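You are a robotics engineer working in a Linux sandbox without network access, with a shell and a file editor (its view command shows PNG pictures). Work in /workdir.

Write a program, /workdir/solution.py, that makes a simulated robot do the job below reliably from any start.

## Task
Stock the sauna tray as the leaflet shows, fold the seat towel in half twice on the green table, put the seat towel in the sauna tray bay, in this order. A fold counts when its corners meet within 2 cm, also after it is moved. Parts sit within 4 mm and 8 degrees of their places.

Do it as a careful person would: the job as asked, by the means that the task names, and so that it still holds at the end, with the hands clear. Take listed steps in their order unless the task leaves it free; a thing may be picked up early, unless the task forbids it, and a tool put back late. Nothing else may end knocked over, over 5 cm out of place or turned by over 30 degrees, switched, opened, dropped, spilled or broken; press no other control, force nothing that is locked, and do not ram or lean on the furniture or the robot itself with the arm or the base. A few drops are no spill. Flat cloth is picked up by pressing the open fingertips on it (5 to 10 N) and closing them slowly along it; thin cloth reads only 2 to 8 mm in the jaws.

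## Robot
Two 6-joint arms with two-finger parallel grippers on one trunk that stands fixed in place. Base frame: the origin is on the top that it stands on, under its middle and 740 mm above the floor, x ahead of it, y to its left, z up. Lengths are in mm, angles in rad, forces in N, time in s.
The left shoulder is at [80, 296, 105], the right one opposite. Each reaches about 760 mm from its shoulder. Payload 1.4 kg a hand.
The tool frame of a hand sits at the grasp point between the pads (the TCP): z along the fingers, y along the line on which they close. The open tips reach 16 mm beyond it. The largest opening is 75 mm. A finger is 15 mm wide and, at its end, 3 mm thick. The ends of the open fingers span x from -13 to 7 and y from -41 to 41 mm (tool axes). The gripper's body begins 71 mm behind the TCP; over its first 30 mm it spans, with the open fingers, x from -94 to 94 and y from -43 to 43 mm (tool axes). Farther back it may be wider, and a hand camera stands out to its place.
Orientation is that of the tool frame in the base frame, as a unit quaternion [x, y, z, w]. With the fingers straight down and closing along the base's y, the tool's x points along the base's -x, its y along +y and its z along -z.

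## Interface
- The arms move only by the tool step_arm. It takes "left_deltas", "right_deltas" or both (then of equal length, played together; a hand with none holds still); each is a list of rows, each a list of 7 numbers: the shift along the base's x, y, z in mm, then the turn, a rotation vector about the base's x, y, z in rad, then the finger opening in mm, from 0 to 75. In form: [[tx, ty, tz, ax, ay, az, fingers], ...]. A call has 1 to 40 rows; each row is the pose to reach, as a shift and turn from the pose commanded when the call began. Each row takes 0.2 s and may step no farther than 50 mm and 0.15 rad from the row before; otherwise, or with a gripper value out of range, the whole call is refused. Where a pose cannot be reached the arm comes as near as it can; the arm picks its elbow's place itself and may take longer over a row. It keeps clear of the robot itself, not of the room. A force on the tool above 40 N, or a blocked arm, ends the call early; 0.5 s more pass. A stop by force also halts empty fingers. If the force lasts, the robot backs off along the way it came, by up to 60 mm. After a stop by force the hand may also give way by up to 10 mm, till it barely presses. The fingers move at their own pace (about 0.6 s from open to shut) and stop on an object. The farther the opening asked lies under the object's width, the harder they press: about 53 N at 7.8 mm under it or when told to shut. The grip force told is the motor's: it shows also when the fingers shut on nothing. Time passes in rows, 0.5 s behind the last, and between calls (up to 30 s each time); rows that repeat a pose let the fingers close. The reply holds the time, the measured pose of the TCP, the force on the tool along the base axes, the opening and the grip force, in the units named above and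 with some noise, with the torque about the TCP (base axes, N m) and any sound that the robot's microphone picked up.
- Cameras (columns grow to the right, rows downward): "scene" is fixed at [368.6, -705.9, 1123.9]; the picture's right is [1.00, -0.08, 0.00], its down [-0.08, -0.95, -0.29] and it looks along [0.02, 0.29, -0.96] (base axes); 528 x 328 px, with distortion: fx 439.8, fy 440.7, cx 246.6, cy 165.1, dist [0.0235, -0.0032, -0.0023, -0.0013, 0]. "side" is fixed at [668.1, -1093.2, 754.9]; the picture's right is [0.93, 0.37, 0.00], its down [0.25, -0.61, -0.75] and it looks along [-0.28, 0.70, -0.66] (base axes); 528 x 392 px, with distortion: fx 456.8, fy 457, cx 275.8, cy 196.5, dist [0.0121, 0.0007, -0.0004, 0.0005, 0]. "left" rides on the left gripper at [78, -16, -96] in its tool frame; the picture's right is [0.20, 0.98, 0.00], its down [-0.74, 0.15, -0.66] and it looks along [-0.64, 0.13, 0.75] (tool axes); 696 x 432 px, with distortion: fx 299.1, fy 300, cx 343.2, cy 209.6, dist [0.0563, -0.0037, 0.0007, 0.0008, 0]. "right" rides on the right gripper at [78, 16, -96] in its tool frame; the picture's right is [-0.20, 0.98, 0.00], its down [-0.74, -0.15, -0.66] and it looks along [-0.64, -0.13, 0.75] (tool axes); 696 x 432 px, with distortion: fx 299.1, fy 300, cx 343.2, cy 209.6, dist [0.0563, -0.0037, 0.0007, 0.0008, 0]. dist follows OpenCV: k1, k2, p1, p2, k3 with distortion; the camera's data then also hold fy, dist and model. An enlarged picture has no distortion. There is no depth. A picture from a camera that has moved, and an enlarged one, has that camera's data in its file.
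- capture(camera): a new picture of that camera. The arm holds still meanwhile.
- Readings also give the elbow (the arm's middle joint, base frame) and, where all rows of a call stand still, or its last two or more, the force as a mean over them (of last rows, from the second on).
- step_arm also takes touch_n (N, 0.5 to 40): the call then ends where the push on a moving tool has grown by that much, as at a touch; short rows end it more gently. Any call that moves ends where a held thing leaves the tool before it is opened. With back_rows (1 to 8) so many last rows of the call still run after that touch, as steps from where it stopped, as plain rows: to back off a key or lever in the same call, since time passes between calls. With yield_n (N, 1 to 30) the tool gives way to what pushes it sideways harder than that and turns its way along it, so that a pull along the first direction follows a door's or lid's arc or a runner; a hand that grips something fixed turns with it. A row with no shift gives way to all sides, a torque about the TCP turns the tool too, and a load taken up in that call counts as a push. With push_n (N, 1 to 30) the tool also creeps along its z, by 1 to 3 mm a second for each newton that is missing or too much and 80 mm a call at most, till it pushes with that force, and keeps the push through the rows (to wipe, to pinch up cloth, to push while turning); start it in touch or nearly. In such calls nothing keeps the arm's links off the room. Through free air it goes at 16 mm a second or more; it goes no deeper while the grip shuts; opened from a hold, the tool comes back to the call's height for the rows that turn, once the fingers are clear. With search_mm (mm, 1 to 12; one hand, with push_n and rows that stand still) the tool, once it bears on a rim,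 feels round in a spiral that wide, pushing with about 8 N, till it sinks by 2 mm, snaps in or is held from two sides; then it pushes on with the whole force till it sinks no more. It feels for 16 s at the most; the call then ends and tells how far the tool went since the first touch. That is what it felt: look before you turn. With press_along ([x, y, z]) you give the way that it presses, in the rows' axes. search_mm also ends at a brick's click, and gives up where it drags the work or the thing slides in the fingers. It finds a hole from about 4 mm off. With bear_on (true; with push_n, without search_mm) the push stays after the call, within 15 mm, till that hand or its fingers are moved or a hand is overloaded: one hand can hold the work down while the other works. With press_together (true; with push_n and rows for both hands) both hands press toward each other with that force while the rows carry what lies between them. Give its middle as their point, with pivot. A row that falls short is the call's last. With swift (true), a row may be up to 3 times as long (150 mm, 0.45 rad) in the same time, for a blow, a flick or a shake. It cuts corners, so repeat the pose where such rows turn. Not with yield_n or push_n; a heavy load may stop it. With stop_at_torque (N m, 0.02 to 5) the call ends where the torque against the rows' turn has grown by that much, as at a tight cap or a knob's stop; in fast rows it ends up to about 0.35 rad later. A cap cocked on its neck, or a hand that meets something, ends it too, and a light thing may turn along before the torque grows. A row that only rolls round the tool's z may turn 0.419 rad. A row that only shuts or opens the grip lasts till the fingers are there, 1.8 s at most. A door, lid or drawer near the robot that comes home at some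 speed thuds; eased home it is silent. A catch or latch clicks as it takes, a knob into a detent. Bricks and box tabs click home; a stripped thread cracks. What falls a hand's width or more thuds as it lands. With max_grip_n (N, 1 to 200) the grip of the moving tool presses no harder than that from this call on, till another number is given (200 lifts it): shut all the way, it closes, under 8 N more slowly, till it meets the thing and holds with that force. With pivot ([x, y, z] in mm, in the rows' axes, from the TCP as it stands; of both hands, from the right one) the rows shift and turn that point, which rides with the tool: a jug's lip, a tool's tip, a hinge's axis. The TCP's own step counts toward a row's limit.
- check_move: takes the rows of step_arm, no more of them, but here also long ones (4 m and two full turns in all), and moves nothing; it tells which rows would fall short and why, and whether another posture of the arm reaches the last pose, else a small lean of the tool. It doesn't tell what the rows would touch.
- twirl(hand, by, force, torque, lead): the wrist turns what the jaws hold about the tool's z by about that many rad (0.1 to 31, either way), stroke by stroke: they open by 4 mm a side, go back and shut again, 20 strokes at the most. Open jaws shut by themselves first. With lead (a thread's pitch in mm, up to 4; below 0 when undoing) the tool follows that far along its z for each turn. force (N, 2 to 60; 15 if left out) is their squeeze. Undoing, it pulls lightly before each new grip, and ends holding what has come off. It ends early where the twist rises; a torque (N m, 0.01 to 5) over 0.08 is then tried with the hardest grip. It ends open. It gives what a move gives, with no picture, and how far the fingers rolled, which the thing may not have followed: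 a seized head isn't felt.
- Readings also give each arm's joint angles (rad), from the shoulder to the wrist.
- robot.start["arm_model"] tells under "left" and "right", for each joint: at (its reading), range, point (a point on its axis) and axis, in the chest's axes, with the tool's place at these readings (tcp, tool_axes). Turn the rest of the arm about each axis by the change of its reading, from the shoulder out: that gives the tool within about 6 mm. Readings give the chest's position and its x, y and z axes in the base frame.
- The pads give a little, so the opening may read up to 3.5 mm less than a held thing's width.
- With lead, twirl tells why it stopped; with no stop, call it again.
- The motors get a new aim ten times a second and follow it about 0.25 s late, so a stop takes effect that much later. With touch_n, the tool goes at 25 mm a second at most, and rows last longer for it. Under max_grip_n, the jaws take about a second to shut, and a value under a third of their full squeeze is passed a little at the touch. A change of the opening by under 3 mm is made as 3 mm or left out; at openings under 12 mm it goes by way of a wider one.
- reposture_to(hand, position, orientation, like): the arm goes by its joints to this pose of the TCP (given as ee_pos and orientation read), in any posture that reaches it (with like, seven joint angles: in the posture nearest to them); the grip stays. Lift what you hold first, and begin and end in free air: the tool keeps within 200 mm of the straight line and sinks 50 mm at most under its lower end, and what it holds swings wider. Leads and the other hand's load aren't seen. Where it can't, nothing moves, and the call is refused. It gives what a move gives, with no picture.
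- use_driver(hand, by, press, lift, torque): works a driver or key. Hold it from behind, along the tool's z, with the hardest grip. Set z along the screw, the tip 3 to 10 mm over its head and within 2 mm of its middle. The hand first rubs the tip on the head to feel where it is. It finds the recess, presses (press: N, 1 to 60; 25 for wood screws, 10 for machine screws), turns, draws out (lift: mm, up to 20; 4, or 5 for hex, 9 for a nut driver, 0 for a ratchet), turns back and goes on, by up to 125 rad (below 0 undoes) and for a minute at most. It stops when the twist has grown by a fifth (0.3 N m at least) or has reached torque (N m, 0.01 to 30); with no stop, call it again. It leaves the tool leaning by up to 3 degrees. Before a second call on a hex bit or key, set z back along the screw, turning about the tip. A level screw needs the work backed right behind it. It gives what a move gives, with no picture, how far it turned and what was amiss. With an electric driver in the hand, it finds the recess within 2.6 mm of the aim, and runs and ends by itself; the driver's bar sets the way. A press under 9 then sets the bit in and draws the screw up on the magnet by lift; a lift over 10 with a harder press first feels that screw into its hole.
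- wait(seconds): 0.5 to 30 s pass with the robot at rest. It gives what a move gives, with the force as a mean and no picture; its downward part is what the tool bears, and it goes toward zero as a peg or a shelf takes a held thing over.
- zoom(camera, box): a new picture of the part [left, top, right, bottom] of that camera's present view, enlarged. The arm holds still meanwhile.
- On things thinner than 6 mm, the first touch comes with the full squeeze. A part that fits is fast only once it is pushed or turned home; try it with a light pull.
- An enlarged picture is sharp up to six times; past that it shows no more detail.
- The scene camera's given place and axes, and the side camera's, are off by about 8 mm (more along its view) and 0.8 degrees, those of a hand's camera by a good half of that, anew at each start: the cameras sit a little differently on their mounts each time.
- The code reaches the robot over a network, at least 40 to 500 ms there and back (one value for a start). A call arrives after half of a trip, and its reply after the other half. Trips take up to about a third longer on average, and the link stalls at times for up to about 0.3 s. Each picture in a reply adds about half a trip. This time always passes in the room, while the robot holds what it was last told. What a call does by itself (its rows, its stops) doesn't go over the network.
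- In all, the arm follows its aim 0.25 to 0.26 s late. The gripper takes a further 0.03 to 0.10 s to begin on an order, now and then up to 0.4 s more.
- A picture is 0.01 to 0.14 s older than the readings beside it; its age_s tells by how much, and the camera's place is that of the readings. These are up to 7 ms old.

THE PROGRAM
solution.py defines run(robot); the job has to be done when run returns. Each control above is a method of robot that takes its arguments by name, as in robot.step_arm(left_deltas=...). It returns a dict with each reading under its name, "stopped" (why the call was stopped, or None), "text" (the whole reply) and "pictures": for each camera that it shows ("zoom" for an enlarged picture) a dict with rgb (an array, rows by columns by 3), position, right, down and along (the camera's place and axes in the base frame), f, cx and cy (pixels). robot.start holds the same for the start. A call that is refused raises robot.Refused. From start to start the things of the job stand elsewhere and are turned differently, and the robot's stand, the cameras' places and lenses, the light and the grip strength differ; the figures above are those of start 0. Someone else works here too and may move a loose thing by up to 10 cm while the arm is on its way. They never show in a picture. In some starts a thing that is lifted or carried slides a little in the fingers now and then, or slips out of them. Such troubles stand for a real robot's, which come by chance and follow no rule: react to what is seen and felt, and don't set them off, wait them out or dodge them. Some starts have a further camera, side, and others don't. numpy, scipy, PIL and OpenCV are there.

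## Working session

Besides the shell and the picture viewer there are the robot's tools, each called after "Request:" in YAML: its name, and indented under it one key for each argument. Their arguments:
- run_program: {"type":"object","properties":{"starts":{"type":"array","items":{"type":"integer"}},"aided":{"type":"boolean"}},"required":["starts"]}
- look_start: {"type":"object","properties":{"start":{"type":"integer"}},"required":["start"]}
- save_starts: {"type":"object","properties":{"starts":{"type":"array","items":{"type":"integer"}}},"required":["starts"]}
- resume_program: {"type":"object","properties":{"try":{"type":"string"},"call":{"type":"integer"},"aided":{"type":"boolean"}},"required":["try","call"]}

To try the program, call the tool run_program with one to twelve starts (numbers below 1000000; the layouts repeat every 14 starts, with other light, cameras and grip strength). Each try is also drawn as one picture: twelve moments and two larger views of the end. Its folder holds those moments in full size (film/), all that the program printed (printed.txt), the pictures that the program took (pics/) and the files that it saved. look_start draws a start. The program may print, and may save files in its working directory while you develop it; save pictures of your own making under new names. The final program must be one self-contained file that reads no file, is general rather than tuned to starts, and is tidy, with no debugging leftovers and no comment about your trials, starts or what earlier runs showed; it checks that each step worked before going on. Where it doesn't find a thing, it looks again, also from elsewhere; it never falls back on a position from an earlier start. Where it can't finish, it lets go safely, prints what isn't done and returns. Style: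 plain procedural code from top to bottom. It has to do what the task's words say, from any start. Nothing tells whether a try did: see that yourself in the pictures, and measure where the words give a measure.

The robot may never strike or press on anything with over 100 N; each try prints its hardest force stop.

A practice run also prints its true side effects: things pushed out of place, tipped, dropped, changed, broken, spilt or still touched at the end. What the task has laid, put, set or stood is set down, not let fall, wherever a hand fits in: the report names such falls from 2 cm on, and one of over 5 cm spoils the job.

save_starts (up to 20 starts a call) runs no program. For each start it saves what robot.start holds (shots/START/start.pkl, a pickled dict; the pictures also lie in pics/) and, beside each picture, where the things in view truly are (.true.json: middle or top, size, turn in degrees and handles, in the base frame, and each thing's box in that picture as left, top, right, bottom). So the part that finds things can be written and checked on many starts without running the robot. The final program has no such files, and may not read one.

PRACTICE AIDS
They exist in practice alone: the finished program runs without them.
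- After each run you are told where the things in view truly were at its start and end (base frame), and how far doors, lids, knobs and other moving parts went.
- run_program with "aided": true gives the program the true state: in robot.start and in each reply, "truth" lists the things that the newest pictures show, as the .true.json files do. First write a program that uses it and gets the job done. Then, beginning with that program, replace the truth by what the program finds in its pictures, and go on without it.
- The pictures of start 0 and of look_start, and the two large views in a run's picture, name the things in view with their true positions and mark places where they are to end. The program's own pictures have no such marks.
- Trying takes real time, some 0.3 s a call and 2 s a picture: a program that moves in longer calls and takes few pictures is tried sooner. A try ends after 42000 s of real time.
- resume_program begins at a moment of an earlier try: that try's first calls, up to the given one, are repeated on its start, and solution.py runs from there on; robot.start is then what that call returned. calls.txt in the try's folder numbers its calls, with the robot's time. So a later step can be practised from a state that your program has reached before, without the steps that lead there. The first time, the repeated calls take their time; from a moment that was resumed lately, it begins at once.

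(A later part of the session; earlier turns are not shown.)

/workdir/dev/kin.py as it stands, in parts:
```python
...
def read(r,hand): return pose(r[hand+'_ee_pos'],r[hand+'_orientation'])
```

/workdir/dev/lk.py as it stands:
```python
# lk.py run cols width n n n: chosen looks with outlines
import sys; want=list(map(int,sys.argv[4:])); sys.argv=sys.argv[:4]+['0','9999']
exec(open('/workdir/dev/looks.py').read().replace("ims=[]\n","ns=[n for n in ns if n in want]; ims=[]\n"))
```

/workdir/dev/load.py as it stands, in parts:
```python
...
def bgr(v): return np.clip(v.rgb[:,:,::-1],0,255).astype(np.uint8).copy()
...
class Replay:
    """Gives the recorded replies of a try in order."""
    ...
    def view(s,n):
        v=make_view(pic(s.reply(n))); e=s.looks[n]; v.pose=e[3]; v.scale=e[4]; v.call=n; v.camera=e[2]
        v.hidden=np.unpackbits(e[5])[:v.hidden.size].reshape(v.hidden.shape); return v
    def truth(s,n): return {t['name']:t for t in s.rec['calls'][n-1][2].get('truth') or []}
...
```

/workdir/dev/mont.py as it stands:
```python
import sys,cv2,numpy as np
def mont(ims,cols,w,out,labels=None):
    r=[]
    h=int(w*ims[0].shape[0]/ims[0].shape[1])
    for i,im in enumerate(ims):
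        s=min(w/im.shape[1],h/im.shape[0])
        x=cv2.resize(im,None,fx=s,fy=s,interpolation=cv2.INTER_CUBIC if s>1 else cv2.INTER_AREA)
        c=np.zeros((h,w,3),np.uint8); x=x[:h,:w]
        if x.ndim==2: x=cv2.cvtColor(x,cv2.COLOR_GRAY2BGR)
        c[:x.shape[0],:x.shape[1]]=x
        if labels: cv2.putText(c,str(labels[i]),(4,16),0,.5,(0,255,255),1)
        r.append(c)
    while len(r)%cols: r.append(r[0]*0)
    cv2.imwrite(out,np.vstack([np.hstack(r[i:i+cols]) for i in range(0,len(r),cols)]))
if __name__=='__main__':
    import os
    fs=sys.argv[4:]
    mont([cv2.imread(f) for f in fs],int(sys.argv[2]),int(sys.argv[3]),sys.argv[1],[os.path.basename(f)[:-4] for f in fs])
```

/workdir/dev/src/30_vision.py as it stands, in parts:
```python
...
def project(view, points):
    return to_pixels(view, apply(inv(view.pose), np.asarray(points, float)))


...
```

```bash
cd /workdir; cat dev/src/80_stocking.py
```

```text
# ---------------------------------------------------------------- stocking the tray

GRIP_FORCE = 55
POCKET_DEPTH = TRAY_SIZE[2] - TRAY_FLOOR


def share_in_sight(view, thing, pose):
    return in_sight(view, project(view, apply(pose, thing.skin[:, :3]))).mean()


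def sight(job, view, name):
    """A loose part's pose in a view, or None if it is not where it was. In deep shade its outline has to do."""
    part, pose = PARTS[name], job.poses[name]
    view = hide_parts(job, view, pose)
    doubt = resting_doubt(part, pose, 4, 0.1) + doubt_about(pose, view.pose, 1, 0.003)
    outlined, _, share = fit_edges(view, part, pose, pose, doubt, 7)
    by_outline = SimpleNamespace(pose=outlined, share=share, colour=colour_scores(view, part, outlined[None])[0])
    found = max(by_outline, locate(view, part, pose, doubt), key=merit)
    return found.pose if found.share > 0.62 or (merit(found) > 0.7 and found.colour > 0.15) else None


def park(job, hand):
    if abs(joints_now(job, hand) - PARKED[hand]).max() > 0.05:
        travel(job, hand, PARKED[hand])


def face(job, hand, point, near, far):
    """Take a hand's camera to a nearby view of the point, as much from above as can be."""
    outward = (point - arm_foot(hand)) * [1, 1, 0]
    postures = viewpoints(job, hand, point + unit(outward) * max(220 - norm(outward), 0), near, far)
    slant = true_links(job, hand, postures)[3][:, 2, 2]
    effort = abs(postures - joints_now(job, hand)).sum(1) + abs(postures[:, 4:] - [np.pi / 2, 0]).sum(1) + 3 * slant
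    effort += job.rng.uniform(0, 0.6, len(effort))
    travel(job, hand, postures[effort.argmin()])


def forget(job, name):
    job.hints.append(middle_of(PARTS[name], job.poses.pop(name)))


def check_parts(job, camera):
    """Forget the places of loose parts that should be in the camera's view and are not."""
    view = look(job, camera)
    for name, pose in list(job.poses.items()):
        close = norm(pose[:3, 3] - view.pose[:3, 3]) < 1.8 * view.pose[2, 3]
        if name not in job.stocked and close and share_in_sight(hide_parts(job, view, pose), PARTS[name], pose) > 0.7:
            found = sight(job, view if camera in SIDE else look(job, camera, around(PARTS[name], pose, 30)), name)
            if found is None:
                forget(job, name)
            elif camera in SIDE:
                job.poses[name] = found


def check_tray(job):
    """Look whether the tray, with what stands in it, has been moved."""
    park(job, "right")
    tray = find_tray(job)
    if norm(around(TRAY, tray, 0) - around(TRAY, job.tray, 0), axis=1).max() > 12:
        job.tray, change = level(tray), level(tray) @ inv(job.tray)
        job.poses.update({name: change @ job.poses[name] for name in job.stocked})


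def search(job, name):
    """Check tray and parts with the scene camera, and look for what is missing, also from the hand."""
    check_tray(job)
    check_parts(job, "scene")
    if len(job.poses) < len(PARTS):
        find_parts(job, "scene")
    tour = ((0, 280), (-0.4, 500), (-0.7, 300), (0.7, 300), (0.2, 480), (1.6, 300), (-0.9, 450), (0.9, 480))
    points = 2 * job.hints[-4:] + [arm_foot("right") * [1, 1, 0] + reach * turn(2, bearing)[:3, 0] for bearing, reach in tour]
    job.hints = []
    for point in points:
        if len(job.poses) < len(PARTS):
            face(job, "right", point, 260, 360)
            find_parts(job, "right")
    if name not in job.poses:
        check_pocket(job, name)
    if name not in job.poses:
        raise Trouble(f"the {name} is not to be seen")


def look_over(job, name):
    """Check the loose parts from above the named one, and look anew for those that are not in their places."""
    if len(job.poses) < len(PARTS):
        search(job, name)
    for _ in range(3):
        face(job, "right", middle_of(PARTS[name], job.poses[name]), 230, 300)
        known = len(job.poses)
        check_parts(job, "right")
        if len(job.poses) < known:
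            find_parts(job, "right")
        if len(job.poses) >= known and name in job.poses:
            return
        search(job, name)


def load_pose(job):
    return tool_now(job, "right") @ job.load.held


def tool_for(job, pose):
    """The tool's pose that gives the held part this pose."""
    return pose @ inv(job.load.held)


def slid(job):
    """How much lower the held part is thought to hang than when it was taken."""
    return max((tool_now(job, "right") @ (job.load.taken - job.load.held))[2, 3], 0)


def see_load(job):
    """Note how far the held part has slid down in the fingers, if it clearly has."""
    part, tool, pose = PARTS[job.load.name], tool_now(job, "right"), load_pose(job)
    view = hide_parts(job, look(job, "right"), pose)
    view.scale = view.lens[0, 0] / 130
    downward = [-tool[2, :3], job.load.down] if -tool[2, :3] @ job.load.down < 0.95 else [-tool[2, :3]]
    slides, scores = [length * down * [1, 0, 1] for down in downward for length in range(0, 57, 4)], []
    for slide in slides:
        pose = tool @ shift(*slide) @ job.load.held
        pose, _, share = fit_edges(view, part, pose, pose, doubt_about(pose, tool, 1, 0.005), 3)
        score = share + colour_scores(view, part, pose[None])[0] + edge_scores(view, outline(view, part, pose), pose[None], 1)[0]
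        scores.append(score - 0.2 * (norm(slide) > 5) - 0.08 * (norm(slide) > 0))
    job.load.held, job.load.down = shift(*slides[np.argmax(scores)]) @ job.load.held, downward[0]


def lower(job, hand, *goals, step=3.5):
    """Go gently through these poses till the hand meets something. Tells whether it did."""
    return play(job, paced({hand: straight(job, hand, *goals)}, step), touch_n=7) is not None


def lift(job, hand, height, step=12):
    follow(job, {hand: straight(job, hand, shift(0, 0, height) @ tool_now(job, hand))}, step)


def take(job, plan):
    """Grasp a part and lift it."""
    name, part, opening = plan.name, PARTS[plan.name], min(plan.width + PICK_PLAY, 75)
    job.poses[name] = plan.pick @ inv(plan.grasp)
    travel(job, "right", joints_for(job, "right", backed_off(plan.pick, 55)), opening)
    pose = sight(job, look(job, "right"), name)
    if pose is None or norm(around(part, pose, 0) - around(part, job.poses[name], 0), axis=1).max() > 14:
        forget(job, name)
        raise Trouble(f"the {name} is no longer where it was")
    follow(job, {"right": straight(job, "right", backed_off(pose @ plan.grasp, 40))}, 15)
    follow(job, {"right": straight(job, "right", pose @ plan.grasp)}, 10)
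    settle(job, "right", pose @ plan.grasp, 1.5, 2)
    if norm((tool_now(job, "right") - pose @ plan.grasp)[:3, 3]) > 7:
        job.barred.append(joints_for(job, "right", plan.pick))
        let_go(job, opening)
        raise Trouble(f"the hand did not get down to the {name}")
    set_fingers(job, "right", [0] * 3, max_grip_n=GRIP_FORCE)
    tool = tool_now(job, "right")
    held = shift(0, -middle_of(part, inv(tool) @ pose)[1], 0) @ inv(tool) @ pose
    job.load = SimpleNamespace(name=name, width=plan.width, held=held, taken=held, down=-tool[2, :3])
    if not holding(job):
        job.barred.append(joints_for(job, "right", plan.pick))
        let_go(job, opening)
        raise Trouble(f"the fingers missed the {name}")
    del job.poses[name]
    lift(job, "right", 38)
    see_load(job)


def let_go(job, opening):
    """Open the fingers and draw them back till they are clear, or as far as there is room."""
    job.load = None
    set_fingers(job, "right", [min(opening, 75)] * 2)
    lengths = np.arange(0, 121, 5)
    path = joints_for(job, "right", backed_off(tool_now(job, "right"), lengths))
    room = clearance(job, "right", path, gap(job, "right"), solids_but(job))
    usable = np.cumprod((joint_room(path) > -0.02) & ((lengths <= 55) | (room > 2)))
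    gain = np.minimum(room, 18) + np.minimum(lengths, 55) - 0.03 * lengths
    follow(job, {"right": path[:max(2, np.where(usable, gain, -np.inf).argmax() + 1)]}, 12)


def carry(job, goal):
    """Bring the held part over a pose, high enough to allow for its sliding down on the way, and look at it there."""
    part = PARTS[job.load.name]
    points = apply(job.load.held, np.vstack([part.skin[::7, :3], part.pieces[0][::19]]))
    height, lean = grid([58, 46, 34, 22, 14], [0, 0.15, 0.3]).T
    tool = tool_for(job, goal)
    outward = shift(*tool[:3, 3]) @ turn(2, heading(tool[:3, 3] - arm_foot("right")))
    postures = joints_for(job, "right", shift(0, 0, height) @ outward @ turn(1, -lean) @ inv(outward) @ tool)
    room = clearance(job, "right", postures, job.load.width, solids_but(job), np.c_[points, np.full(len(points), 2)])
    best = (np.minimum(room, 16) + 0.2 * height - 10 * lean).argmax()
    points = np.vstack([points, points - tool[2, :3] * np.clip(room[best] - 12, 0, 25)])
    travel(job, "right", postures[best], load=np.c_[points, np.full(len(points), 2)])
    see_load(job)


def set_down(job, rest):
    """Put the held part on the table."""
    carry(job, rest)
    lower(job, "right", *tool_for(job, shift(0, 0, [20, -15 - slid(job)]) @ rest), step=4)
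    job.poses[job.load.name] = flattened(job, job.load.name, load_pose(job))
    let_go(job, job.load.width + PICK_PLAY)


def see_tray(job):
    """The tray's pose as the hand's camera sees it past the held part."""
    view = hide_parts(job, look(job, "right"))
    for piece in PARTS[job.load.name].pieces:
        hide(view, apply(load_pose(job), piece))
    doubt = doubt_about(job.tray, view.pose, 1.5, 0.005) + resting_doubt(TRAY, job.tray, 1.5, 0.008)
    tray, _, share = fit_edges(view, TRAY, job.tray, job.tray, doubt, 7)
    if share < 0.3 and in_sight(view, project(view, apply(tray, TRAY.edges[:, :3]))).sum() > 80:
        raise Trouble("the tray is no longer where it was")
    return tray


def tipped(part, side, stages):
    """Poses of a part over its seat as it leans towards a corner.

    A stage gives the share of the lean, how far the corner is inside the walls, and how far under the rim.
    """
    lean = np.cross([0, 0, 1], side * (0.2 if part.round else np.minimum(4.5 / part.size, 0.17)))
    corner = side * part.size / 2
    poses = [to_pose([*corner - inset * side + [0, 0, POCKET_DEPTH - sunk], *share * lean]) for share, inset, sunk in stages]
    return poses @ shift(*-corner)


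def roomiest_sides(job, seated):
    """The corners towards which the held part can lean over its pocket, those with the most room first."""
    part = PARTS[job.load.name]
    sides = rings([(1, 0)], 8) if part.round else grid([-1, 1], [-1, 1], [0])
    tools = tool_for(job, seated @ [tipped(part, side, [(1, 4, -6), (1, -4, 4)]) for side in sides])
    top = apply(job.load.held, part.pieces[0][part.pieces[0][:, 2] > 40])
    room = clearance(job, "right", joints_for(job, "right", tools), job.load.width, solids_but(job), np.c_[top, 0 * top[:, 0]]).min(1)
    return sides[np.argsort(-room)][:(room > min(room.max() - 1, 6)).sum()]


def tip_in(job, seat, side):
    """Dip the held part into its pocket by a corner, draw it against the walls, right it and lower it.

    Gives how deep it went in, or 0 if it strayed from the pocket.
    """
    part, seated, doubtful = PARTS[job.load.name], job.tray @ seat, slid(job)
    high, low, dipped = tipped(part, side, [(1, 4.5, -11), (1, 4.5, -5), (1, 4.5, 13 + doubtful)])
    if not lower(job, "right", tool_for(job, seated @ high), step=5):
        seated = see_tray(job) @ seat
        lower(job, "right", *tool_for(job, seated @ [low, dipped]), step=3)
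    beyond = POCKET_DEPTH - apply(inv(seated) @ load_pose(job), side[None] * part.size / 2)[0, 2] - 3.5
    felt = beyond if beyond < 4 else min(beyond, doubtful)
    job.load.held = inv(tool_now(job, "right")) @ shift(0, 0, felt) @ load_pose(job)
    stages = [(1, 1, 3), (1, -3, 3), (1, -6, 3.5), *np.linspace((0.8, -6, 4), (0, -6, 6), 6), (0, -4, 7), (0, -2, 7), (0, -1, 7)]
    poses = tool_for(job, shift(0, 0, felt - beyond) @ seated @ tipped(part, side, stages))
    play(job, {"right": reachable(job, "right", poses)}, touch_n=22)
    for drop, step in ((7, 2), (32, 3.5), (14, 3.5)):
        lower(job, "right", shift(0, 0, -drop) @ tool_now(job, "right"), step=step)
        *aside, height = (inv(seated) @ load_pose(job))[:3, 3]
        if norm(aside) > 9 or not 4 < height < POCKET_DEPTH - 5:
            break
    return (POCKET_DEPTH - height) * (norm(aside) < 9)


def seat_merits(job, view, name):
    """How well the view shows the part standing in its pocket, and standing on the rim."""
    part, pose, merits = PARTS[name], pocket_pose(job, name), []
    view = hide_parts(job, view, pose)
    view.floor, view.scale = TRAY_SIZE[2] + 2, view.lens[0, 0] / norm((pose - view.pose)[:3, 3])
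    for height in (0, POCKET_DEPTH):
        raised = shift(0, 0, height) @ pose
        raised, _, share = fit_edges(view, part, raised, raised, doubt_about(raised, raised, (2.5, 2.5, 1.5), 0.02), 6)
        merits.append(share + colour_scores(view, part, raised[None])[0] + edge_scores(view, outline(view, part, raised), raised[None], 1)[0])
    return merits


def check_pocket(job, name):
    """Look at a part's pocket, from up to three places, and note whether the part stands in it."""
    pose, merits = pocket_pose(job, name), []
    job.poses[name] = pose
    for reach in (200, 260, 320):
        face(job, "right", middle_of(PARTS[name], pose), reach, reach + 60)
        merits.append(seat_merits(job, look(job, "right", around(PARTS[name], pose, 45)), name))
        seated, raised = np.mean(merits, 0)
        if seated > max(1.0, raised + 0.15) or seated < 0.4:
            break
    job.stocked = [other for other in job.stocked if other != name]
    if seated > max(0.8, raised):
        job.stocked.append(name)
    else:
        del job.poses[name]


def insert(job, rest):
    """Stand the held part in its pocket."""
    name, seat = job.load.name, inv(job.tray) @ rest
    carry(job, shift(0, 0, POCKET_DEPTH) @ rest)
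    for attempt in range(4):
        sides = roomiest_sides(job, job.tray @ seat)
        if tip_in(job, seat, sides[attempt % len(sides)]) > POCKET_DEPTH - 8:
            job.poses[name] = pocket_pose(job, name)
            let_go(job, job.load.width + RELEASE_PLAY)
            return check_pocket(job, name)
        lift(job, "right", max(TRAY_SIZE[2] - load_pose(job)[2, 3], 0) + 14, 8)
    raise Trouble(f"the {name} does not go into its pocket")


def note_slip(job):
    """A bottle that slips may stay caught by its cap; anything else has fallen where the hand is."""
    part = PARTS[job.load.name]
    if part.round and 15 < gap(job, "right") < job.load.width:
        job.load.held = job.load.held @ shift(0, 0, inv(job.load.held)[2, 3] - part.size[2] - 3)
        job.load.width, job.load.taken = gap(job, "right") + 1, job.load.held @ shift(0, 0, 8)
    else:
        job.hints.append(middle_of(part, load_pose(job)) * [1, 1, 0])
        job.load = None
        set_fingers(job, "right", [gap(job, "right") + 8])


def recover(job, name):
    """After trouble, get the hand clear, put down what it holds, and look at everything again."""
    over_pocket = job.load and norm((load_pose(job) - pocket_pose(job, job.load.name))[:2, 3]) < 60
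    if job.load and not holding(job):
        note_slip(job)
    for height in (40, 20):
        raised = joints_for(job, "right", shift(0, 0, height) @ tool_now(job, "right"))
        if tool_now(job, "right")[2, 3] < 140 and joint_room(raised) > 0:
            play(job, paced({"right": np.array([joints_now(job, "right"), raised])}, 10))
    if job.load:
        plan = plan_move(job, job.load.name, [part_solid(job.load.name, pocket_pose(job, job.load.name))], job.load.held)
        if not np.isfinite(plan.score):
            raise Trouble(f"there is no place to put down the {job.load.name}")
        set_down(job, plan.rest)
    elif over_pocket:
        check_pocket(job, name)
    search(job, name)


def stock(job, name):
    """Get a part into its pocket, by way of other moves if need be."""
    troubles, troubled = [], False
    for _ in range(18):
        try:
            if troubled:
                recover(job, name)
            if name not in job.stocked:
                look_over(job, name)
            if name not in job.stocked:
                plan, troubled = plan_step(job, name), False
                take(job, plan)
                (insert if plan.pocket else set_down)(job, plan.rest)
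        except Trouble as trouble:
            troubles.append(str(trouble))
            if troubles.count(str(trouble)) > 3:
                raise
            print(f"Trying again: {trouble}.")
            troubled = True
        if name in job.stocked:
            return
    raise Trouble(f"the {name} could not be stocked")
```

```bash
cd /workdir; grep -vE "  step|  locate" runs/060_start2/log.txt | cut -c1-190 | sed -n 1,130p; cat dev/looks.py
```

```text
317 t555 PLACE_FRAMES
317 t555 FREE_HANDS
317 t555 FOLD_TOWEL
317 t555 SPREAD
320 t561  outline left 444 TRUE 182 -137 3 | 99 -172 3 | 236 -263 3 | 270 8 3 open 0.29
321 t566  corner 116 -105 BLUNT 119 runs [82 70] true#1 err 17.1 66.8 2.0
321 t566  corner 141 -259 BLUNT 86 runs [12 12] true#2 err -94.9 4.2 2.0
321 t566  corner 263 9 square 81 runs [104 148] true#3 err -7.1 1.4 2.0
321 t566  corner 235 -261 square 105 runs [ 50 108] true#2 err -1.0 2.0 2.0
321 t566  corner 75 -211 BLUNT 96 runs [146  12] true#1 err -24.1 -39.5 2.0
321 t566  corner 117 -105 BLUNT 121 runs [86 72] true#1 err 17.7 67.3 2.0
321 t566 CHOSE {'left': '263 9', 'right': '235 -261'}
321 t566 LAY_OUT
321 t566 TAKE_TIP left
324 t572  outline left 782 TRUE 182 -137 3 | 99 -172 3 | 236 -263 3 | 270 8 3 open 0.29
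324 t572  corner 267 6 square 89 runs [58 58] true#3 err -3.4 -2.5 2.0
324 t572 PINCH
331 t584 PINCHED left 4.1 2.4 -0.3 -1.7 yaw -172 lean 9
332 t584 TOOK left [3] 8 -3 9 gap 4.1
332 t584 TAKE_TIP right
335 t591  outline right 383 TRUE 182 -137 3 | 99 -172 3 | 236 -263 3 | 279 -19 7 open 0.29
335 t591  corner 236 -267 square 82 runs [66 64] true#2 err 0.1 -3.9 2.0
335 t591 PINCH
343 t604 PINCHED right 2.7 -0.4 -2.0 -2.3 yaw 2 lean 9
344 t604 TOOK right [2] 3 -1 5 gap 2.7
346 t612 STRETCH
353 t629 STRETCH 319
355 t636 RELEASE left
357 t640 RELEASE right
363 t656  outline left 645 TRUE 158 56 3 | 206 -276 3 | 498 -232 16 | 412 88 17 open 0.76
364 t659  corner 154 52 square 94 runs [220 220] true#0 err -4.2 -4.0 2.0
364 t659  corner 202 -286 square 85 runs [220 220] true#1 err -3.6 -9.7 2.0
364 t659 FIRST_FOLD
364 t659 TAKE_TIP left
366 t663  outline left 1019 TRUE 158 56 3 | 206 -276 3 | 498 -232 16 | 412 88 17 open 0.76
366 t663  corner 155 53 square 94 runs [64 60] true#0 err -3.3 -3.4 2.0
366 t663 PINCH
372 t674 PINCHED left 2.4 2.9 1.2 1.0 yaw -135 lean 9
373 t674 TOOK left [0] -2 -1 4 gap 2.4
373 t674 TAKE_TIP right
373 t674 SAY Trying again: no room for the right arm at its goal.
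373 t674 FREE_HANDS
373 t674 RELEASE left
375 t679 FOLD_TOWEL
375 t679 SPREAD
378 t685  outline left 632 TRUE 161 53 9 | 202 -272 3 | 497 -232 16 | 411 88 17 open 0.76
379 t689  corner 163 51 square 103 runs [200 220] true#0 err 2.3 -1.7 -4.0
379 t689  corner 200 -272 square 89 runs [220 220] true#1 err -1.9 0.5 2.0
379 t689 FIRST_FOLD
379 t689 TAKE_TIP left
381 t693  outline left 489 TRUE 161 53 9 | 202 -272 3 | 497 -232 16 | 411 88 17 open 0.76
381 t693  corner 159 48 square 101 runs [72 56] true#0 err -1.5 -4.8 -4.0
381 t693 PINCH
386 t703 PINCHED left 2.7 2.5 0.8 1.1 yaw -137 lean 9
387 t703 TOOK left [0] -1 -2 1 gap 2.7
387 t703 TAKE_TIP right
390 t710  outline right 283 TRUE 183 34 18 | 202 -271 3 | 497 -232 16 | 411 88 17 open 0.75
390 t710  corner 201 -273 square 87 runs [66 42] true#1 err -0.8 -1.7 2.0
390 t710 PINCH
397 t721 PINCHED right 4.9 -2.2 2.1 -2.9 yaw -74 lean 9
398 t721 TOOK right [1] -9 1 14 gap 4.9
405 t742  outline left 457 TRUE 245 117 208 | 520 -9 204 | 448 -232 3 | 141 -107 15 open 0.66
405 t742  corner 134 -128 square 83 runs [188  90] true#3 err -6.5 -21.0 -10.0
405 t742  corner 326 -198 BLUNT 62 runs [220  12] true#2 err -122.0 34.5 2.0
406 t742  outline right 497 TRUE 245 117 208 | 521 -9 204 | 448 -232 3 | 141 -107 15 open 0.67
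406 t742  corner 482 -141 BLUNT 59 runs [12 76] true#2 err 33.8 91.3 2.0
406 t742  corner 790 -35 BLUNT 56 runs [220  12] true#1 err 268.9 -25.5 -199.0
408 t746  outline left 715 TRUE 180 -20 97 | 456 -142 88 | 448 -232 3 | 141 -107 15 open 0.56
408 t746  corner 137 -123 square 84 runs [164  76] true#3 err -4.0 -16.4 -10.0
408 t746  corner 474 -241 BLUNT 177 runs [102  12] true#2 err 25.6 -8.9 2.0
409 t746  outline right 333 TRUE 180 -20 97 | 456 -142 88 | 448 -232 3 | 141 -107 15 open 0.56
409 t746  corner 348 -195 BLUNT 80 runs [ 12 118] true#2 err -100.3 37.0 2.0
409 t746  corner 446 -232 square 93 runs [106  84] true#2 err -1.9 0.3 2.0
412 t751 GRIP right [1 2] -11 -0 12 | -18 -26 27 gap 2.7
412 t751 LET_DOWN
414 t755 INSPECT_FOLD
417 t762  outline right 645 TRUE 144 -107 16 | 443 -232 8 | 448 -232 3 | 141 -110 11 open 0.51
421 t776  outline left 517 TRUE 144 -107 16 | 443 -232 8 | 448 -232 3 | 141 -110 11 open 0.51
422 t780  corner 208 80 square 86 runs [220 220] true#0 err 64.4 186.7 -6.0
422 t780  corner 140 -106 square 92 runs [154 220] true#3 err -1.1 3.7 -1.0
422 t780  corner 511 -56 BLUNT 73 runs [ 12 220] true#2 err 63.5 176.3 7.0
422 t780  corner 432 -207 BLUNT 81 runs [220 158] true#1 err -11.2 25.1 2.0
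424 t783  outline left 528 TRUE 144 -107 16 | 443 -232 8 | 448 -232 3 | 141 -110 11 open 0.51
425 t787  corner 209 74 square 86 runs [220 220] true#0 err 65.1 181.1 -6.0
425 t787  corner 139 -110 BLUNT 87 runs [206  12] true#3 err -1.7 -0.3 -1.0
425 t787  corner 511 -62 BLUNT 89 runs [ 12 220] true#2 err 62.7 170.4 7.0
425 t787  corner 446 -210 BLUNT 112 runs [ 52 104] true#1 err 2.5 22.0 2.0
425 t787 SAY Trying again: the fold is not even.
425 t787 FREE_HANDS
425 t787 FOLD_TOWEL
425 t787 SPREAD
427 t790  outline left 525 TRUE 144 -107 16 | 443 -232 8 | 448 -232 3 | 141 -110 11 open 0.51
428 t794  corner 208 75 square 85 runs [220 220] true#0 err 63.6 182.1 -11.0
428 t794  corner 136 -119 square 88 runs [194 118] true#3 err -4.9 -9.0 -6.0
428 t794  corner 136 -119 square 88 runs [190 126] true#3 err -4.9 -8.8 -6.0
428 t794  corner 208 75 square 85 runs [220 220] true#0 err 63.9 181.9 -11.0
428 t794  corner 434 -227 BLUNT 80 runs [220  12] true#1 err -8.9 5.4 -3.0
428 t794  corner 512 -63 BLUNT 76 runs [ 12 220] true#2 err 64.0 168.5 2.0
428 t794 CHOSE {'left': '208 75', 'right': '136 -119'}
428 t794 LAY_OUT
428 t794 TAKE_TIP left
431 t800  outline left 363 TRUE 144 -107 16 | 443 -232 8 | 448 -232 3 | 141 -110 11 open 0.51
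431 t800  corner 207 74 square 87 runs [60 60] true#0 err 62.9 181.1 -11.0
431 t800 PINCH
438 t812 PINCHED left 3.8 2.4 -0.6 0.9 yaw -159 lean 9
439 t812 TOOK left []  gap 3.8
439 t812 TAKE_TIP right
442 t820  outline right 436 TRUE 142 -102 15 | 443 -232 8 | 448 -232 3 | 139 -105 10 open 0.51
442 t820  corner 142 -108 square 96 runs [54 56] true#3 err 3.0 -3.4 -5.0
442 t820 PINCH
448 t834 PINCHED right 4.3 0.0 1.6 1.8 yaw -38 lean 9
449 t834 TOOK right [0 3] 18 2 -5 | 14 -1 -1 gap 4.3
449 t834 SAY Trying again: the arms would meet.
449 t834 FREE_HANDS
449 t834 RELEASE left
451 t838 RELEASE right
453 t847 FOLD_TOWEL
453 t847 SPREAD
457 t858  outline left 519 TRUE 146 -86 17 | 440 -234 8 | 447 -233 3 | 149 -88 11 open 0.5
458 t862  corner 209 52 BLUNT 111 runs [ 12 176] true#0 err 63.5 138.2 -12.0
458 t862  corner 140 -94 square 98 runs [180 220] true#3 err -9.3 -6.1 -6.0
458 t862  corner 437 -236 square 91 runs [220 172] true#1 err -3.3 -2.4 -3.0
458 t862  corner 224 76 square 93 runs [220 200] true#0 err 78.3 162.1 -12.0
458 t862  corner 140 -95 square 97 runs [170 220] true#3 err -9.3 -6.8 -6.0
458 t862  corner 518 -67 BLUNT 79 runs [ 12 220] true#2 err 71.1 166.3 2.0
458 t862 CHOSE {'left': '140 -95', 'right': '437 -236'}
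458 t862 LAY_OUT
458 t862 TAKE_TIP left
460 t866  outline left 548 TRUE 146 -86 17 | 440 -234 8 | 447 -233 3 | 149 -88 11 open 0.5
460 t866  corner 156 -95 BLUNT 98 runs [12 48] true#3 err 6.7 -7.3 -6.0
# looks.py run cols width first last [camera]: montage of overlays with true towel corners
exec(open('/workdir/dev/load.py').read())
R=Replay(sys.argv[1]);a,b=int(sys.argv[4]),int(sys.argv[5])
ns=[n for n,e in R.looks.items() if a<=n<=b and (len(sys.argv)<7 or e[2] in sys.argv[6])]
ims=[]
for n in ns:
    v=R.view(n); im=bgr(v); t=R.truth(n).get('seat towel')
    for e in R.rec['events']:
        if e[1]==n and e[0]=='outline':
            dots(im,project(v,e[2][e[2][:,3]>.5,:3][::2]),(0,255,255)); dots(im,project(v,e[2][e[2][:,3]<=.5,:3][::2]),(255,0,255))
        if e[1]==n and e[0]=='corner':
            c=e[2]; P=project(v,np.vstack([c.point,c.point+c.edges*c.runs[:,None]])).astype(int)
            for k in (1,2): cv2.line(im,tuple(P[0].tolist()),tuple(P[k].tolist()),(0,255,0) if c.square else (255,255,255),1)
    if t and 'own_corners' in t:
        for i,p in enumerate(project(v,np.array(t['own_corners']))):
            if abs(p).max()<3000: dots(im,p,(0,0,255),3); cv2.putText(im,str(i),(int(p[0])+4,int(p[1])-4),0,.6,(0,0,255),2)
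    ims.append(im)
mont(ims,int(sys.argv[2]),int(sys.argv[3]),'/workdir/tmp/m.png',['%d %s'%(n,R.looks[n][2]) for n in ns])
```

```bash
cd /workdir; python dev/lk.py 060_start2 2 700 363 405 408 409 417 421
```

```text
(no output)
```

View /workdir/tmp/m.png

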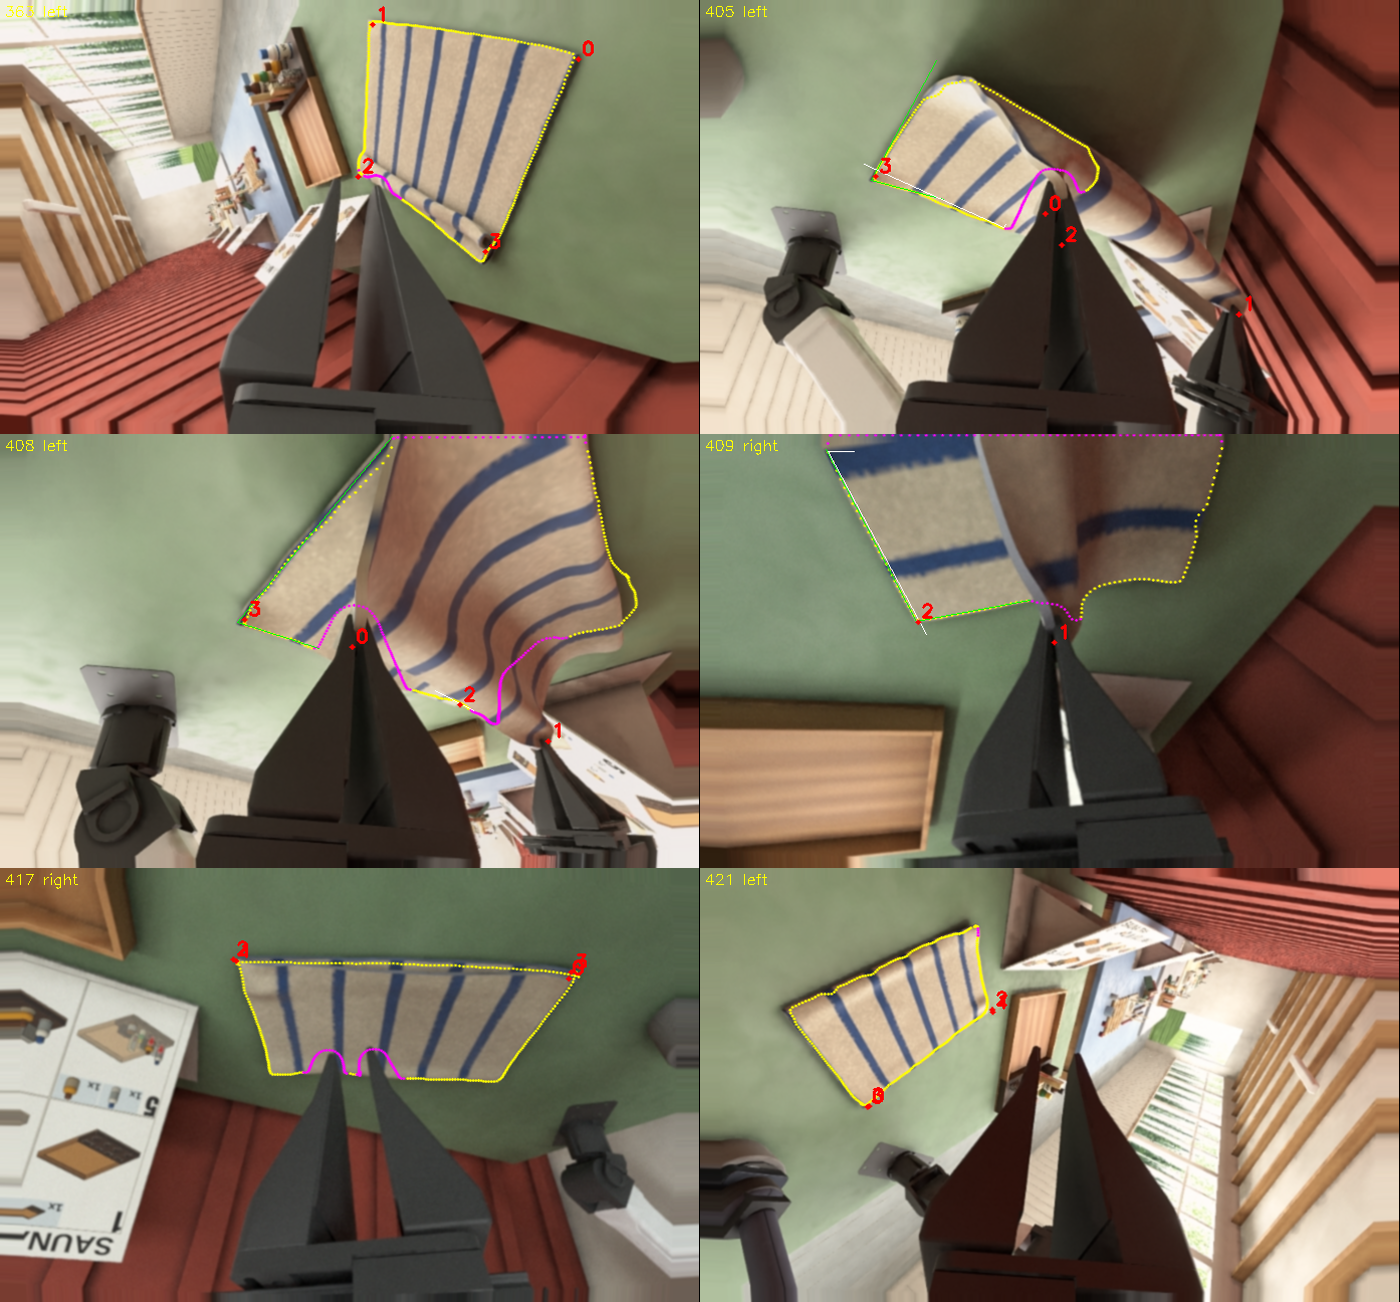

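```bash
cd /workdir; cat dev/v.py; cat dev/load.py; python - <<'E'
exec(open('/workdir/dev/load.py').read())
R=Replay('060_start2')
ims=[]
for n,c in [(363,3),(405,3),(408,3),(417,3),(431,3),(442,3)]:
    v=R.view(n); im=bgr(v); t=R.truth(n)['seat towel']; p=project(v,np.array(t['own_corners']))[c]
    x,y=np.clip(p.astype(int),[60,60],v.size-60)
    ims.append(cv2.resize(im[y-60:y+60,x-60:x+60],None,fx=4,fy=4,interpolation=cv2.INTER_CUBIC))
mont(ims,3,440,'/workdir/tmp/m.png',['a']*6)
E
```

```text
exec(open('/workdir/dev/load.py').read())
R=Replay(sys.argv[1]); ims=[];ns=list(map(int,sys.argv[4:]))
for n in ns:
    v=R.view(n); im=bgr(v)
    try: dots(im,project(v,np.array(R.truth(n)['seat towel']['own_corners'])),r=3)
    except Exception: pass
    ims.append(im)
mont(ims,int(sys.argv[2]),int(sys.argv[3]),'/workdir/tmp/m.png',list(map(str,ns)))
import glob,pickle,sys,json,time
sys.path.insert(0,'/workdir/dev')
for _f in sorted(glob.glob('/workdir/dev/src/*.py')): exec(compile(open(_f).read(),_f,'exec'))
from mont import mont
np.set_printoptions(precision=2,suppress=True,linewidth=170)
NAMES={'pumice stone':'pumice stone','nail brush':'nail brush','soap':'tar soap bar','sand timer':'sauna sand timer','tar bottle':'tar shampoo bottle','birch bottle':'birch scent bottle','honey bottle':'sauna honey bottle','lotion bottle':'lotion bottle'}
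TRUE_TRAY=shift(502,-502,0)@turn(2,-np.pi/4)
def true_pose(t):
    return shift(*t['centre'])@turn(2,np.radians(t['yaw']))@turn(0,-np.radians(t['tilt']))@shift(0,0,-t['size'][2]/2)
def bgr(v): return np.clip(v.rgb[:,:,::-1],0,255).astype(np.uint8).copy()
def dots(im,u,c=(0,0,255),r=1):
    for p in np.reshape(u,(-1,2)):
        if abs(p).max()<5000: cv2.circle(im,(int(p[0]*16),int(p[1]*16)),r*12,c,-1,cv2.LINE_AA,4)
def pic(r): return list(r['pictures'].values())[0]
DATA=sorted(glob.glob('/workdir/runs/009_*/log.pkl'))
def truth_job(s):
    S=pickle.load(open(f'/workdir/shots/{s}/start.pkl','rb'));tr={}
    for f in glob.glob(f'/workdir/shots/{s}/**/*.true.json',recursive=True):
        d=json.load(open(f));tr.update({t['name']:t for t in (d if isinstance(d,list) else d['things'])})
    job=SimpleNamespace(reading=S,arms={},poses={},fixtures={},tray=TRUE_TRAY,rng=np.random.default_rng(0),truth=tr)
    for h in SIDE: job.arms[h]=SimpleNamespace(errors=np.zeros(15),mount=inv(links(h,joints_now(job,h))[3])@make_view(S['pictures'][h]).pose,opening=75.)
    job.fixtures.update(trunk=solid(np.eye(4),(110,110,110),55),mast=solid(np.eye(4),(60,60,2000),30))
    job.fixtures['wall']=solid(shift(332,332,-100)@turn(2,-np.pi/4)@shift(0,200,0),(4000,400,2000))
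    lf=tr.get('leaflet',{'centre':[730,-230],'yaw':-45});job.leaflet=shift(*lf['centre'][:2],0)@turn(2,np.radians(lf['yaw']))@shift(0,-96.5,0)@turn(0,LEAFLET_LEAN)
    job.fixtures['leaflet']=solid(job.leaflet@shift(0,40,-30),LEAFLET.size+[0,80,30])
    job.stocked=[];job.barred=[];job.hints=[];job.load=None;job.towel=solid(shift(*tr['seat towel']['centre'][:2],0),(190,190,55),95)
    job.table=apply(shift(375,-191,0)@turn(2,-np.pi/4),np.array([[-640,-340,0],[640,-340,0],[640,340,0],[-640,340,0.]]))[:,:2]
    for n in PARTS:
        if NAMES[n] in tr: job.poses[n]=true_pose(tr[NAMES[n]])
    return job
class Replay:
    """Gives the recorded replies of a try in order."""
    class Refused(Exception): pass
    def __init__(s,folder,at=0):
        s.folder='/workdir/runs/'+folder; s.rec=pickle.load(open(s.folder+'/rec.pkl','rb')); s.start=s.rec['start']; s.i=at
        s.files={int(f.split('/')[-1].split('_')[0]):f for f in glob.glob(s.folder+'/pics/*.png')}
        mine=[i+1 for i,c in enumerate(s.rec['calls']) if c[2]['pictures']]
        s.file=dict(zip(mine,[s.files[k] for k in sorted(s.files) if k>0][-len(mine):]))
        s.looks={e[1]:e for e in s.rec['events'] if e[0]=='look'}
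    def reply(s,n):
        r=dict(s.rec['calls'][n-1][2]); r['pictures']={c:dict(p,rgb=cv2.imread(s.file[n])[:,:,::-1]) for c,p in r['pictures'].items()}
        return r
    def __getattr__(s,name):
        def call(**kw):
            s.i+=1
            if s.i>len(s.rec['calls']) or s.rec['calls'][s.i-1][0]!=name: raise EOFError((s.i,name))
            return s.reply(s.i)
        return call
    def view(s,n):
        v=make_view(pic(s.reply(n))); e=s.looks[n]; v.pose=e[3]; v.scale=e[4]; v.call=n; v.camera=e[2]
        v.hidden=np.unpackbits(e[5])[:v.hidden.size].reshape(v.hidden.shape); return v
    def truth(s,n): return {t['name']:t for t in s.rec['calls'][n-1][2].get('truth') or []}
    def job(s,n):
        """The job as last saved at or before call n, with the readings of call n."""
        key=[k for k in s.rec['states'] if k[0]<=n][-1]
        job=SimpleNamespace(**pickle.loads(s.rec['states'][key])); job.robot=s; s.i=n
        job.reading=([s.start]+[c[2] for c in s.rec['calls'][:n] if 'left_ee_pos' in c[2]])[-1]
        k=min(s.file); job.cameras={c:make_view(pic(s.reply(i+k))) for i,c in enumerate(('scene','left','right'))}
        return job
    def overlay(s,n):
        v=s.view(n); im=bgr(v)
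        for e in s.rec['events']:
            if e[0]=='locate' and e[1]==n:
                th={'tray':TRAY,'leaflet':LEAFLET,**PARTS}[e[2]]
                dots(im,project(v,apply(e[3],outline(v,th,e[3])[::3,:3])),(255,255,0))
                dots(im,project(v,apply(e[5].pose,outline(v,th,e[5].pose)[:,:3])),(0,0,255))
            if e[0]=='tray' and e[1]==n: dots(im,project(v,apply(e[2],TRAY.edges[:,:3])),(0,255,0))
        cv2.drawContours(im,cv2.findContours(v.hidden,cv2.RETR_LIST,cv2.CHAIN_APPROX_NONE)[0],-1,(255,0,255),1)
        return im
def draw_solids(im,v,job):
    for t in solids_but(job):
        P=project(v,apply(inv(t.inverse),grid([-1,1],[-1,1],[-1,1])*np.minimum(t.half,[900,900,3000])))
        if t.half[2]>500: P=project(v,apply(inv(t.inverse),grid([-1,1],[-1,1],[0,1])*[min(t.half[0],600),t.half[1],100]-[0,0,inv(t.inverse)[2,3]]))
        cv2.polylines(im,[cv2.convexHull(np.int32(np.clip(P,-3000,3000)))],True,(0,255,255),1)
    cv2.polylines(im,[np.int32(project(v,np.c_[job.table,np.zeros(len(job.table))]))],True,(255,128,0),1)
    return im
```

View /workdir/tmp/m.png

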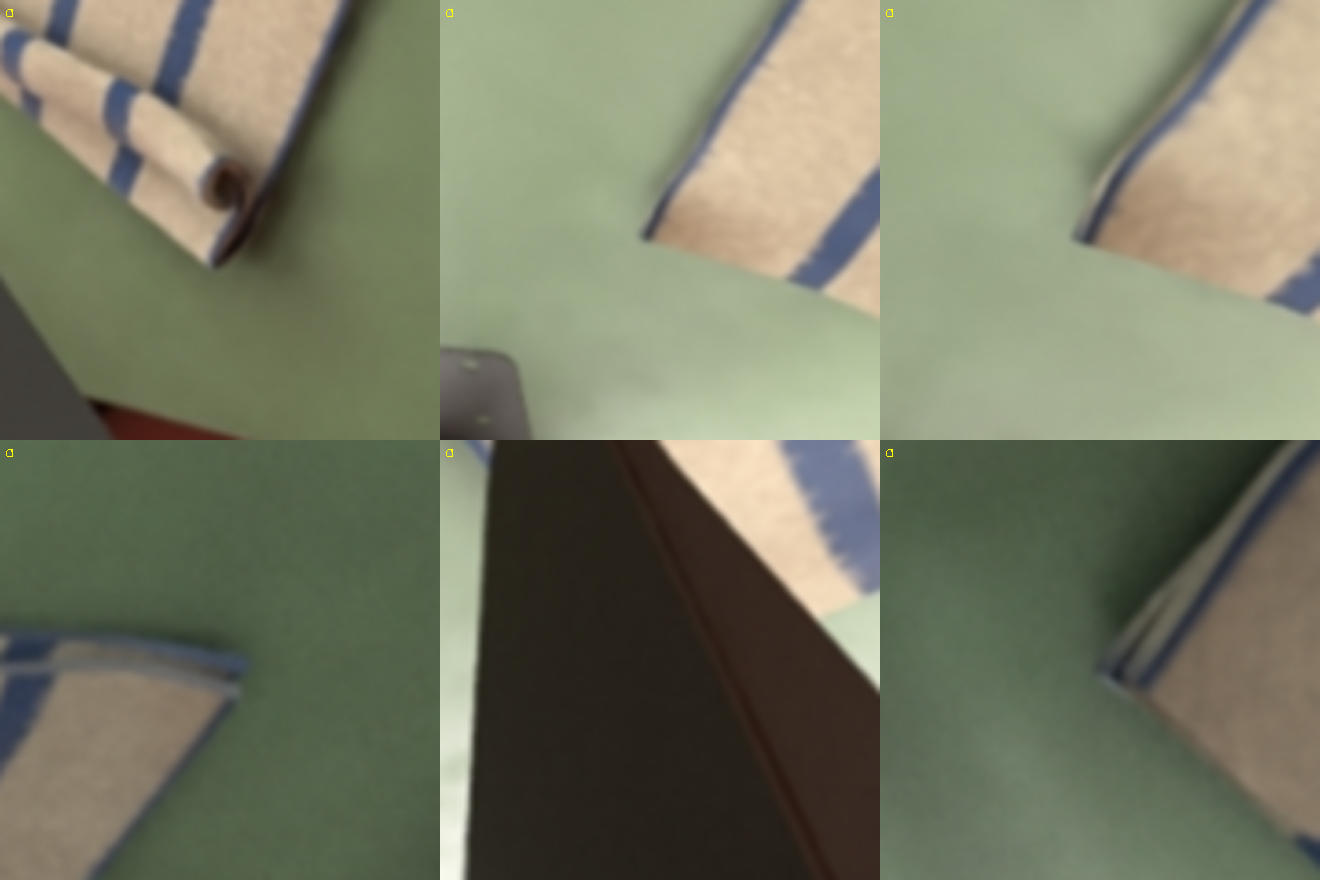

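```bash
cd /workdir; for r in 056 057 058 059; do echo == $r; awk '/SECOND_FOLD|STOW|PINCHED|LET_DOWN/{printf "\n%s: ",$0} /step r/{for(i=1;i<=NF;i++) if($i=="gap") printf "%s ",$(i+1)} /STACK|GRIP/{printf "\n%s\n",$0}' runs/${r}_start2/log.txt | grep -vE "^$|left|SECOND_FOLD|STOW" | cut -c1-170; done; cat dev/dry.py; cat dev/t47.py; cat dev/ed.py
```

```text
== 056
14.0 14.0 14.0 14.0 
442 t899 STACK fold1 -168 -8 3 | 167 10 3 | 164 9 9 | -163 -11 19 max 336
454 t926 PINCHED right 7.3 5.8 0.5 0.8 yaw -209 lean 18: 
474 t969 GRIP right [0 3] -26 8 10 | -21 5 -6 tcp 417.0 -192.7 42.6 TRUE 446 -191 46 | 443 -240 3 | 439 -240 9 | 434 -196 57 open 0.26
474 t969 LET_DOWN: 44.3 44.3 14.3 14.3 14.3 
482 t989 STACK fold2 4 4 3 | 1 2 8 | -4 -15 17 | -1 9 31 max 25
75.1 75.1 75.1 74.8 74.8 18.1 11.1 
491 t1009 PINCHED right 11.1 4.2 6.5 0.0 yaw -34 lean 37: 11.1 10.5 10.5 10.5 10.5 
498 t1025 GRIP right [0 1 2 3] -30 5 -23 | -36 -9 16 | -37 -9 11 | -28 -3 -5 tcp 533.3 -527.1 40.4 TRUE 551 -536 73 | 558 -559 39 | 557 -559 45 | 550 -545 56 open 0.22
498 t1025 LET_DOWN: 43.7 43.7 43.7 43.7 
503 t1037 STACK bay 7 3 9 | -5 -13 14 | 4 2 15 | -6 7 32 max 20
== 057
14.0 14.0 14.0 14.0 
442 t899 STACK fold1 -168 -8 3 | 167 10 3 | 164 9 9 | -163 -11 19 max 336
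454 t926 PINCHED right 4.6 5.8 3.9 2.5 yaw -210 lean 18: 
472 t966 GRIP right [0 1 2 3] -22 5 -5 | -16 -51 4 | -17 -48 -1 | -9 3 -25 tcp 416.7 -201.0 36.8 TRUE 433 -208 51 | 435 -239 3 | 433 -240 9 | 413 -218 57 open 0.26
472 t966 LET_DOWN: 43.7 43.7 13.8 13.8 13.8 
480 t986 STACK fold2 0 -4 3 | -1 -6 8 | 2 -4 14 | -2 14 22 max 21
74.8 74.8 74.8 74.8 74.8 74.5 74.5 74.5 18.1 11.6 
492 t1010 PINCHED right 11.6 2.9 5.3 0.9 yaw -25 lean 37: 11.6 11.1 11.1 11.1 11.1 
499 t1026 GRIP right [0 1 2 3] -30 5 -17 | -35 -7 14 | -31 -6 1 | -31 -3 -30 tcp 539.2 -529.4 38.3 TRUE 557 -542 66 | 559 -562 39 | 554 -555 49 | 548 -545 78 open 0.23
499 t1026 LET_DOWN: 44.6 44.6 44.6 44.6 
504 t1038 STACK bay 4 -4 9 | -3 -6 14 | 0 -4 19 | -1 14 28 max 20
== 058
54.3 54.3 14.3 14.3 14.3 14.3 
409 t821 PINCHED right 2.4 -4.0 2.6 -2.1 yaw -61 lean 9: 2.4 2.4 2.4 2.4 2.4 2.4 2.4 2.4 2.4 
425 t851 GRIP right [1 2] -16 -27 24 | -14 1 0 tcp 440.9 -220.4 34.3 TRUE 137 -134 5 | 453 -245 6 | 455 -222 34 | 161 -113 27 open 0.52
425 t851 LET_DOWN: 44.0 44.0 14.0 14.0 14.0 
435 t880 STACK fold1 -166 -20 4 | 167 14 4 | 163 18 9 | -164 -11 17 max 335
447 t908 PINCHED right 6.5 4.8 0.3 -0.3 yaw -209 lean 18: 
465 t947 GRIP right [0 1 2 3] -27 5 -12 | -18 -45 14 | -18 -38 13 | -11 4 -23 tcp 423.2 -219.2 38.3 TRUE 442 -231 59 | 450 -244 4 | 449 -240 9 | 423 -235 58 open 0.26
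465 t947 LET_DOWN: 43.5 43.5 13.5 13.5 13.5 
473 t967 STACK fold2 3 2 3 | -0 5 8 | 2 -5 11 | -5 -1 21 max 10
74.5 74.5 74.5 74.5 74.5 74.5 18.9 13.5 
483 t987 PINCHED right 13.5 1.7 3.3 -4.2 yaw -22 lean 37: 13.0 12.4 12.2 12.2 12.2 
490 t1003 GRIP right [0 1 2 3] -33 4 -33 | -36 -16 21 | -38 -12 9 | -41 -7 -4 tcp 535.4 -527.2 39.9 TRUE 551 -537 83 | 553 -568 34 | 554 -563 46 | 556 -558 60 open 0.23
490 t1003 LET_DOWN: 44.6 44.6 44.6 44.6 
495 t1014 STACK bay 8 5 9 | 1 2 14 | -1 -5 15 | -9 -3 28 max 19
== 059
# kinematic stand-in for the robot: no pictures, arms go where told
exec(open('/workdir/dev/load.py').read())
def dry(job,verbose=True):
    G=globals()
    def play(job,paths,openings=None,**o):
        job.reading=dict(job.reading); b={h:np.vstack(body_now(job,h))[None,::2] for h in SIDE}; rs=[]
        for h,p in paths.items():
            op=np.broadcast_to((openings or {}).get(h,job.arms[h].opening),len(p))[-1]; job.arms[h].opening=op
            r,w=own_clearance(job,h,p,max(op,4),solids_but(job,'towel')); b[h]=w[:,::2]
            q=p[-1]
            if 'push_n' in o and len(set(np.round(p[:,0],6)))==1: q=joints_for(job,h,shift(0,0,min(0,24-true_links(job,h,q)[3][2,3]))@true_links(job,h,q)[3])
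            job.reading[h+'_joint angles']=np.insert(q,2,0); job.reading[h+'_finger_gap']=op or job.dry_gap; job.reading[h+'_grasp_force']=55
            T=tool_now(job,h); rs.append('%s %s lean %.0f room %.0f'%(h[0],T[:3,3].round(),np.degrees(np.arccos(-T[2,2])),r.min()))
        if verbose: print(len(p),' | '.join(rs),'pair %.0f'%apart(b['left'],b['right']).min())
    G['play']=play; job.dry_gap=4.3
def rect(T,sx,sy,layers):
    c=apply(T,np.array([[0,-sy/2,0],[sx,-sy/2,0],[sx,sy/2,0],[0,sy/2,0.]])); 
    P=np.vstack([np.linspace(a,b,int(norm(b-a)/2),endpoint=False) for a,b in zip(c,np.roll(c,-1,0))]); P[:,2]=5*layers
    return np.c_[P,np.ones(len(P))]
src=open('/workdir/dev/t36.py').read().split("c=spread(job)")[0]
exec(src)
job.dry_gap=8
n,f,s=inspect_fold(job,4,0); carry(job,f['right'])
def edit(p,*pairs):
    p='/workdir/dev/src/'+p if '/' not in p else p; s=open(p).read()
    for a,b in pairs:
        assert a in s,(p,a)
        s=s.replace(a,b)
    open(p,'w').write(s)
def swap(p,start,end,new):
    p='/workdir/dev/src/'+p; s=open(p).read()
    a=s.index(start); b=s.index(end,a+1) if end else len(s)
    open(p,'w').write(s[:a]+new+s[b:])
```

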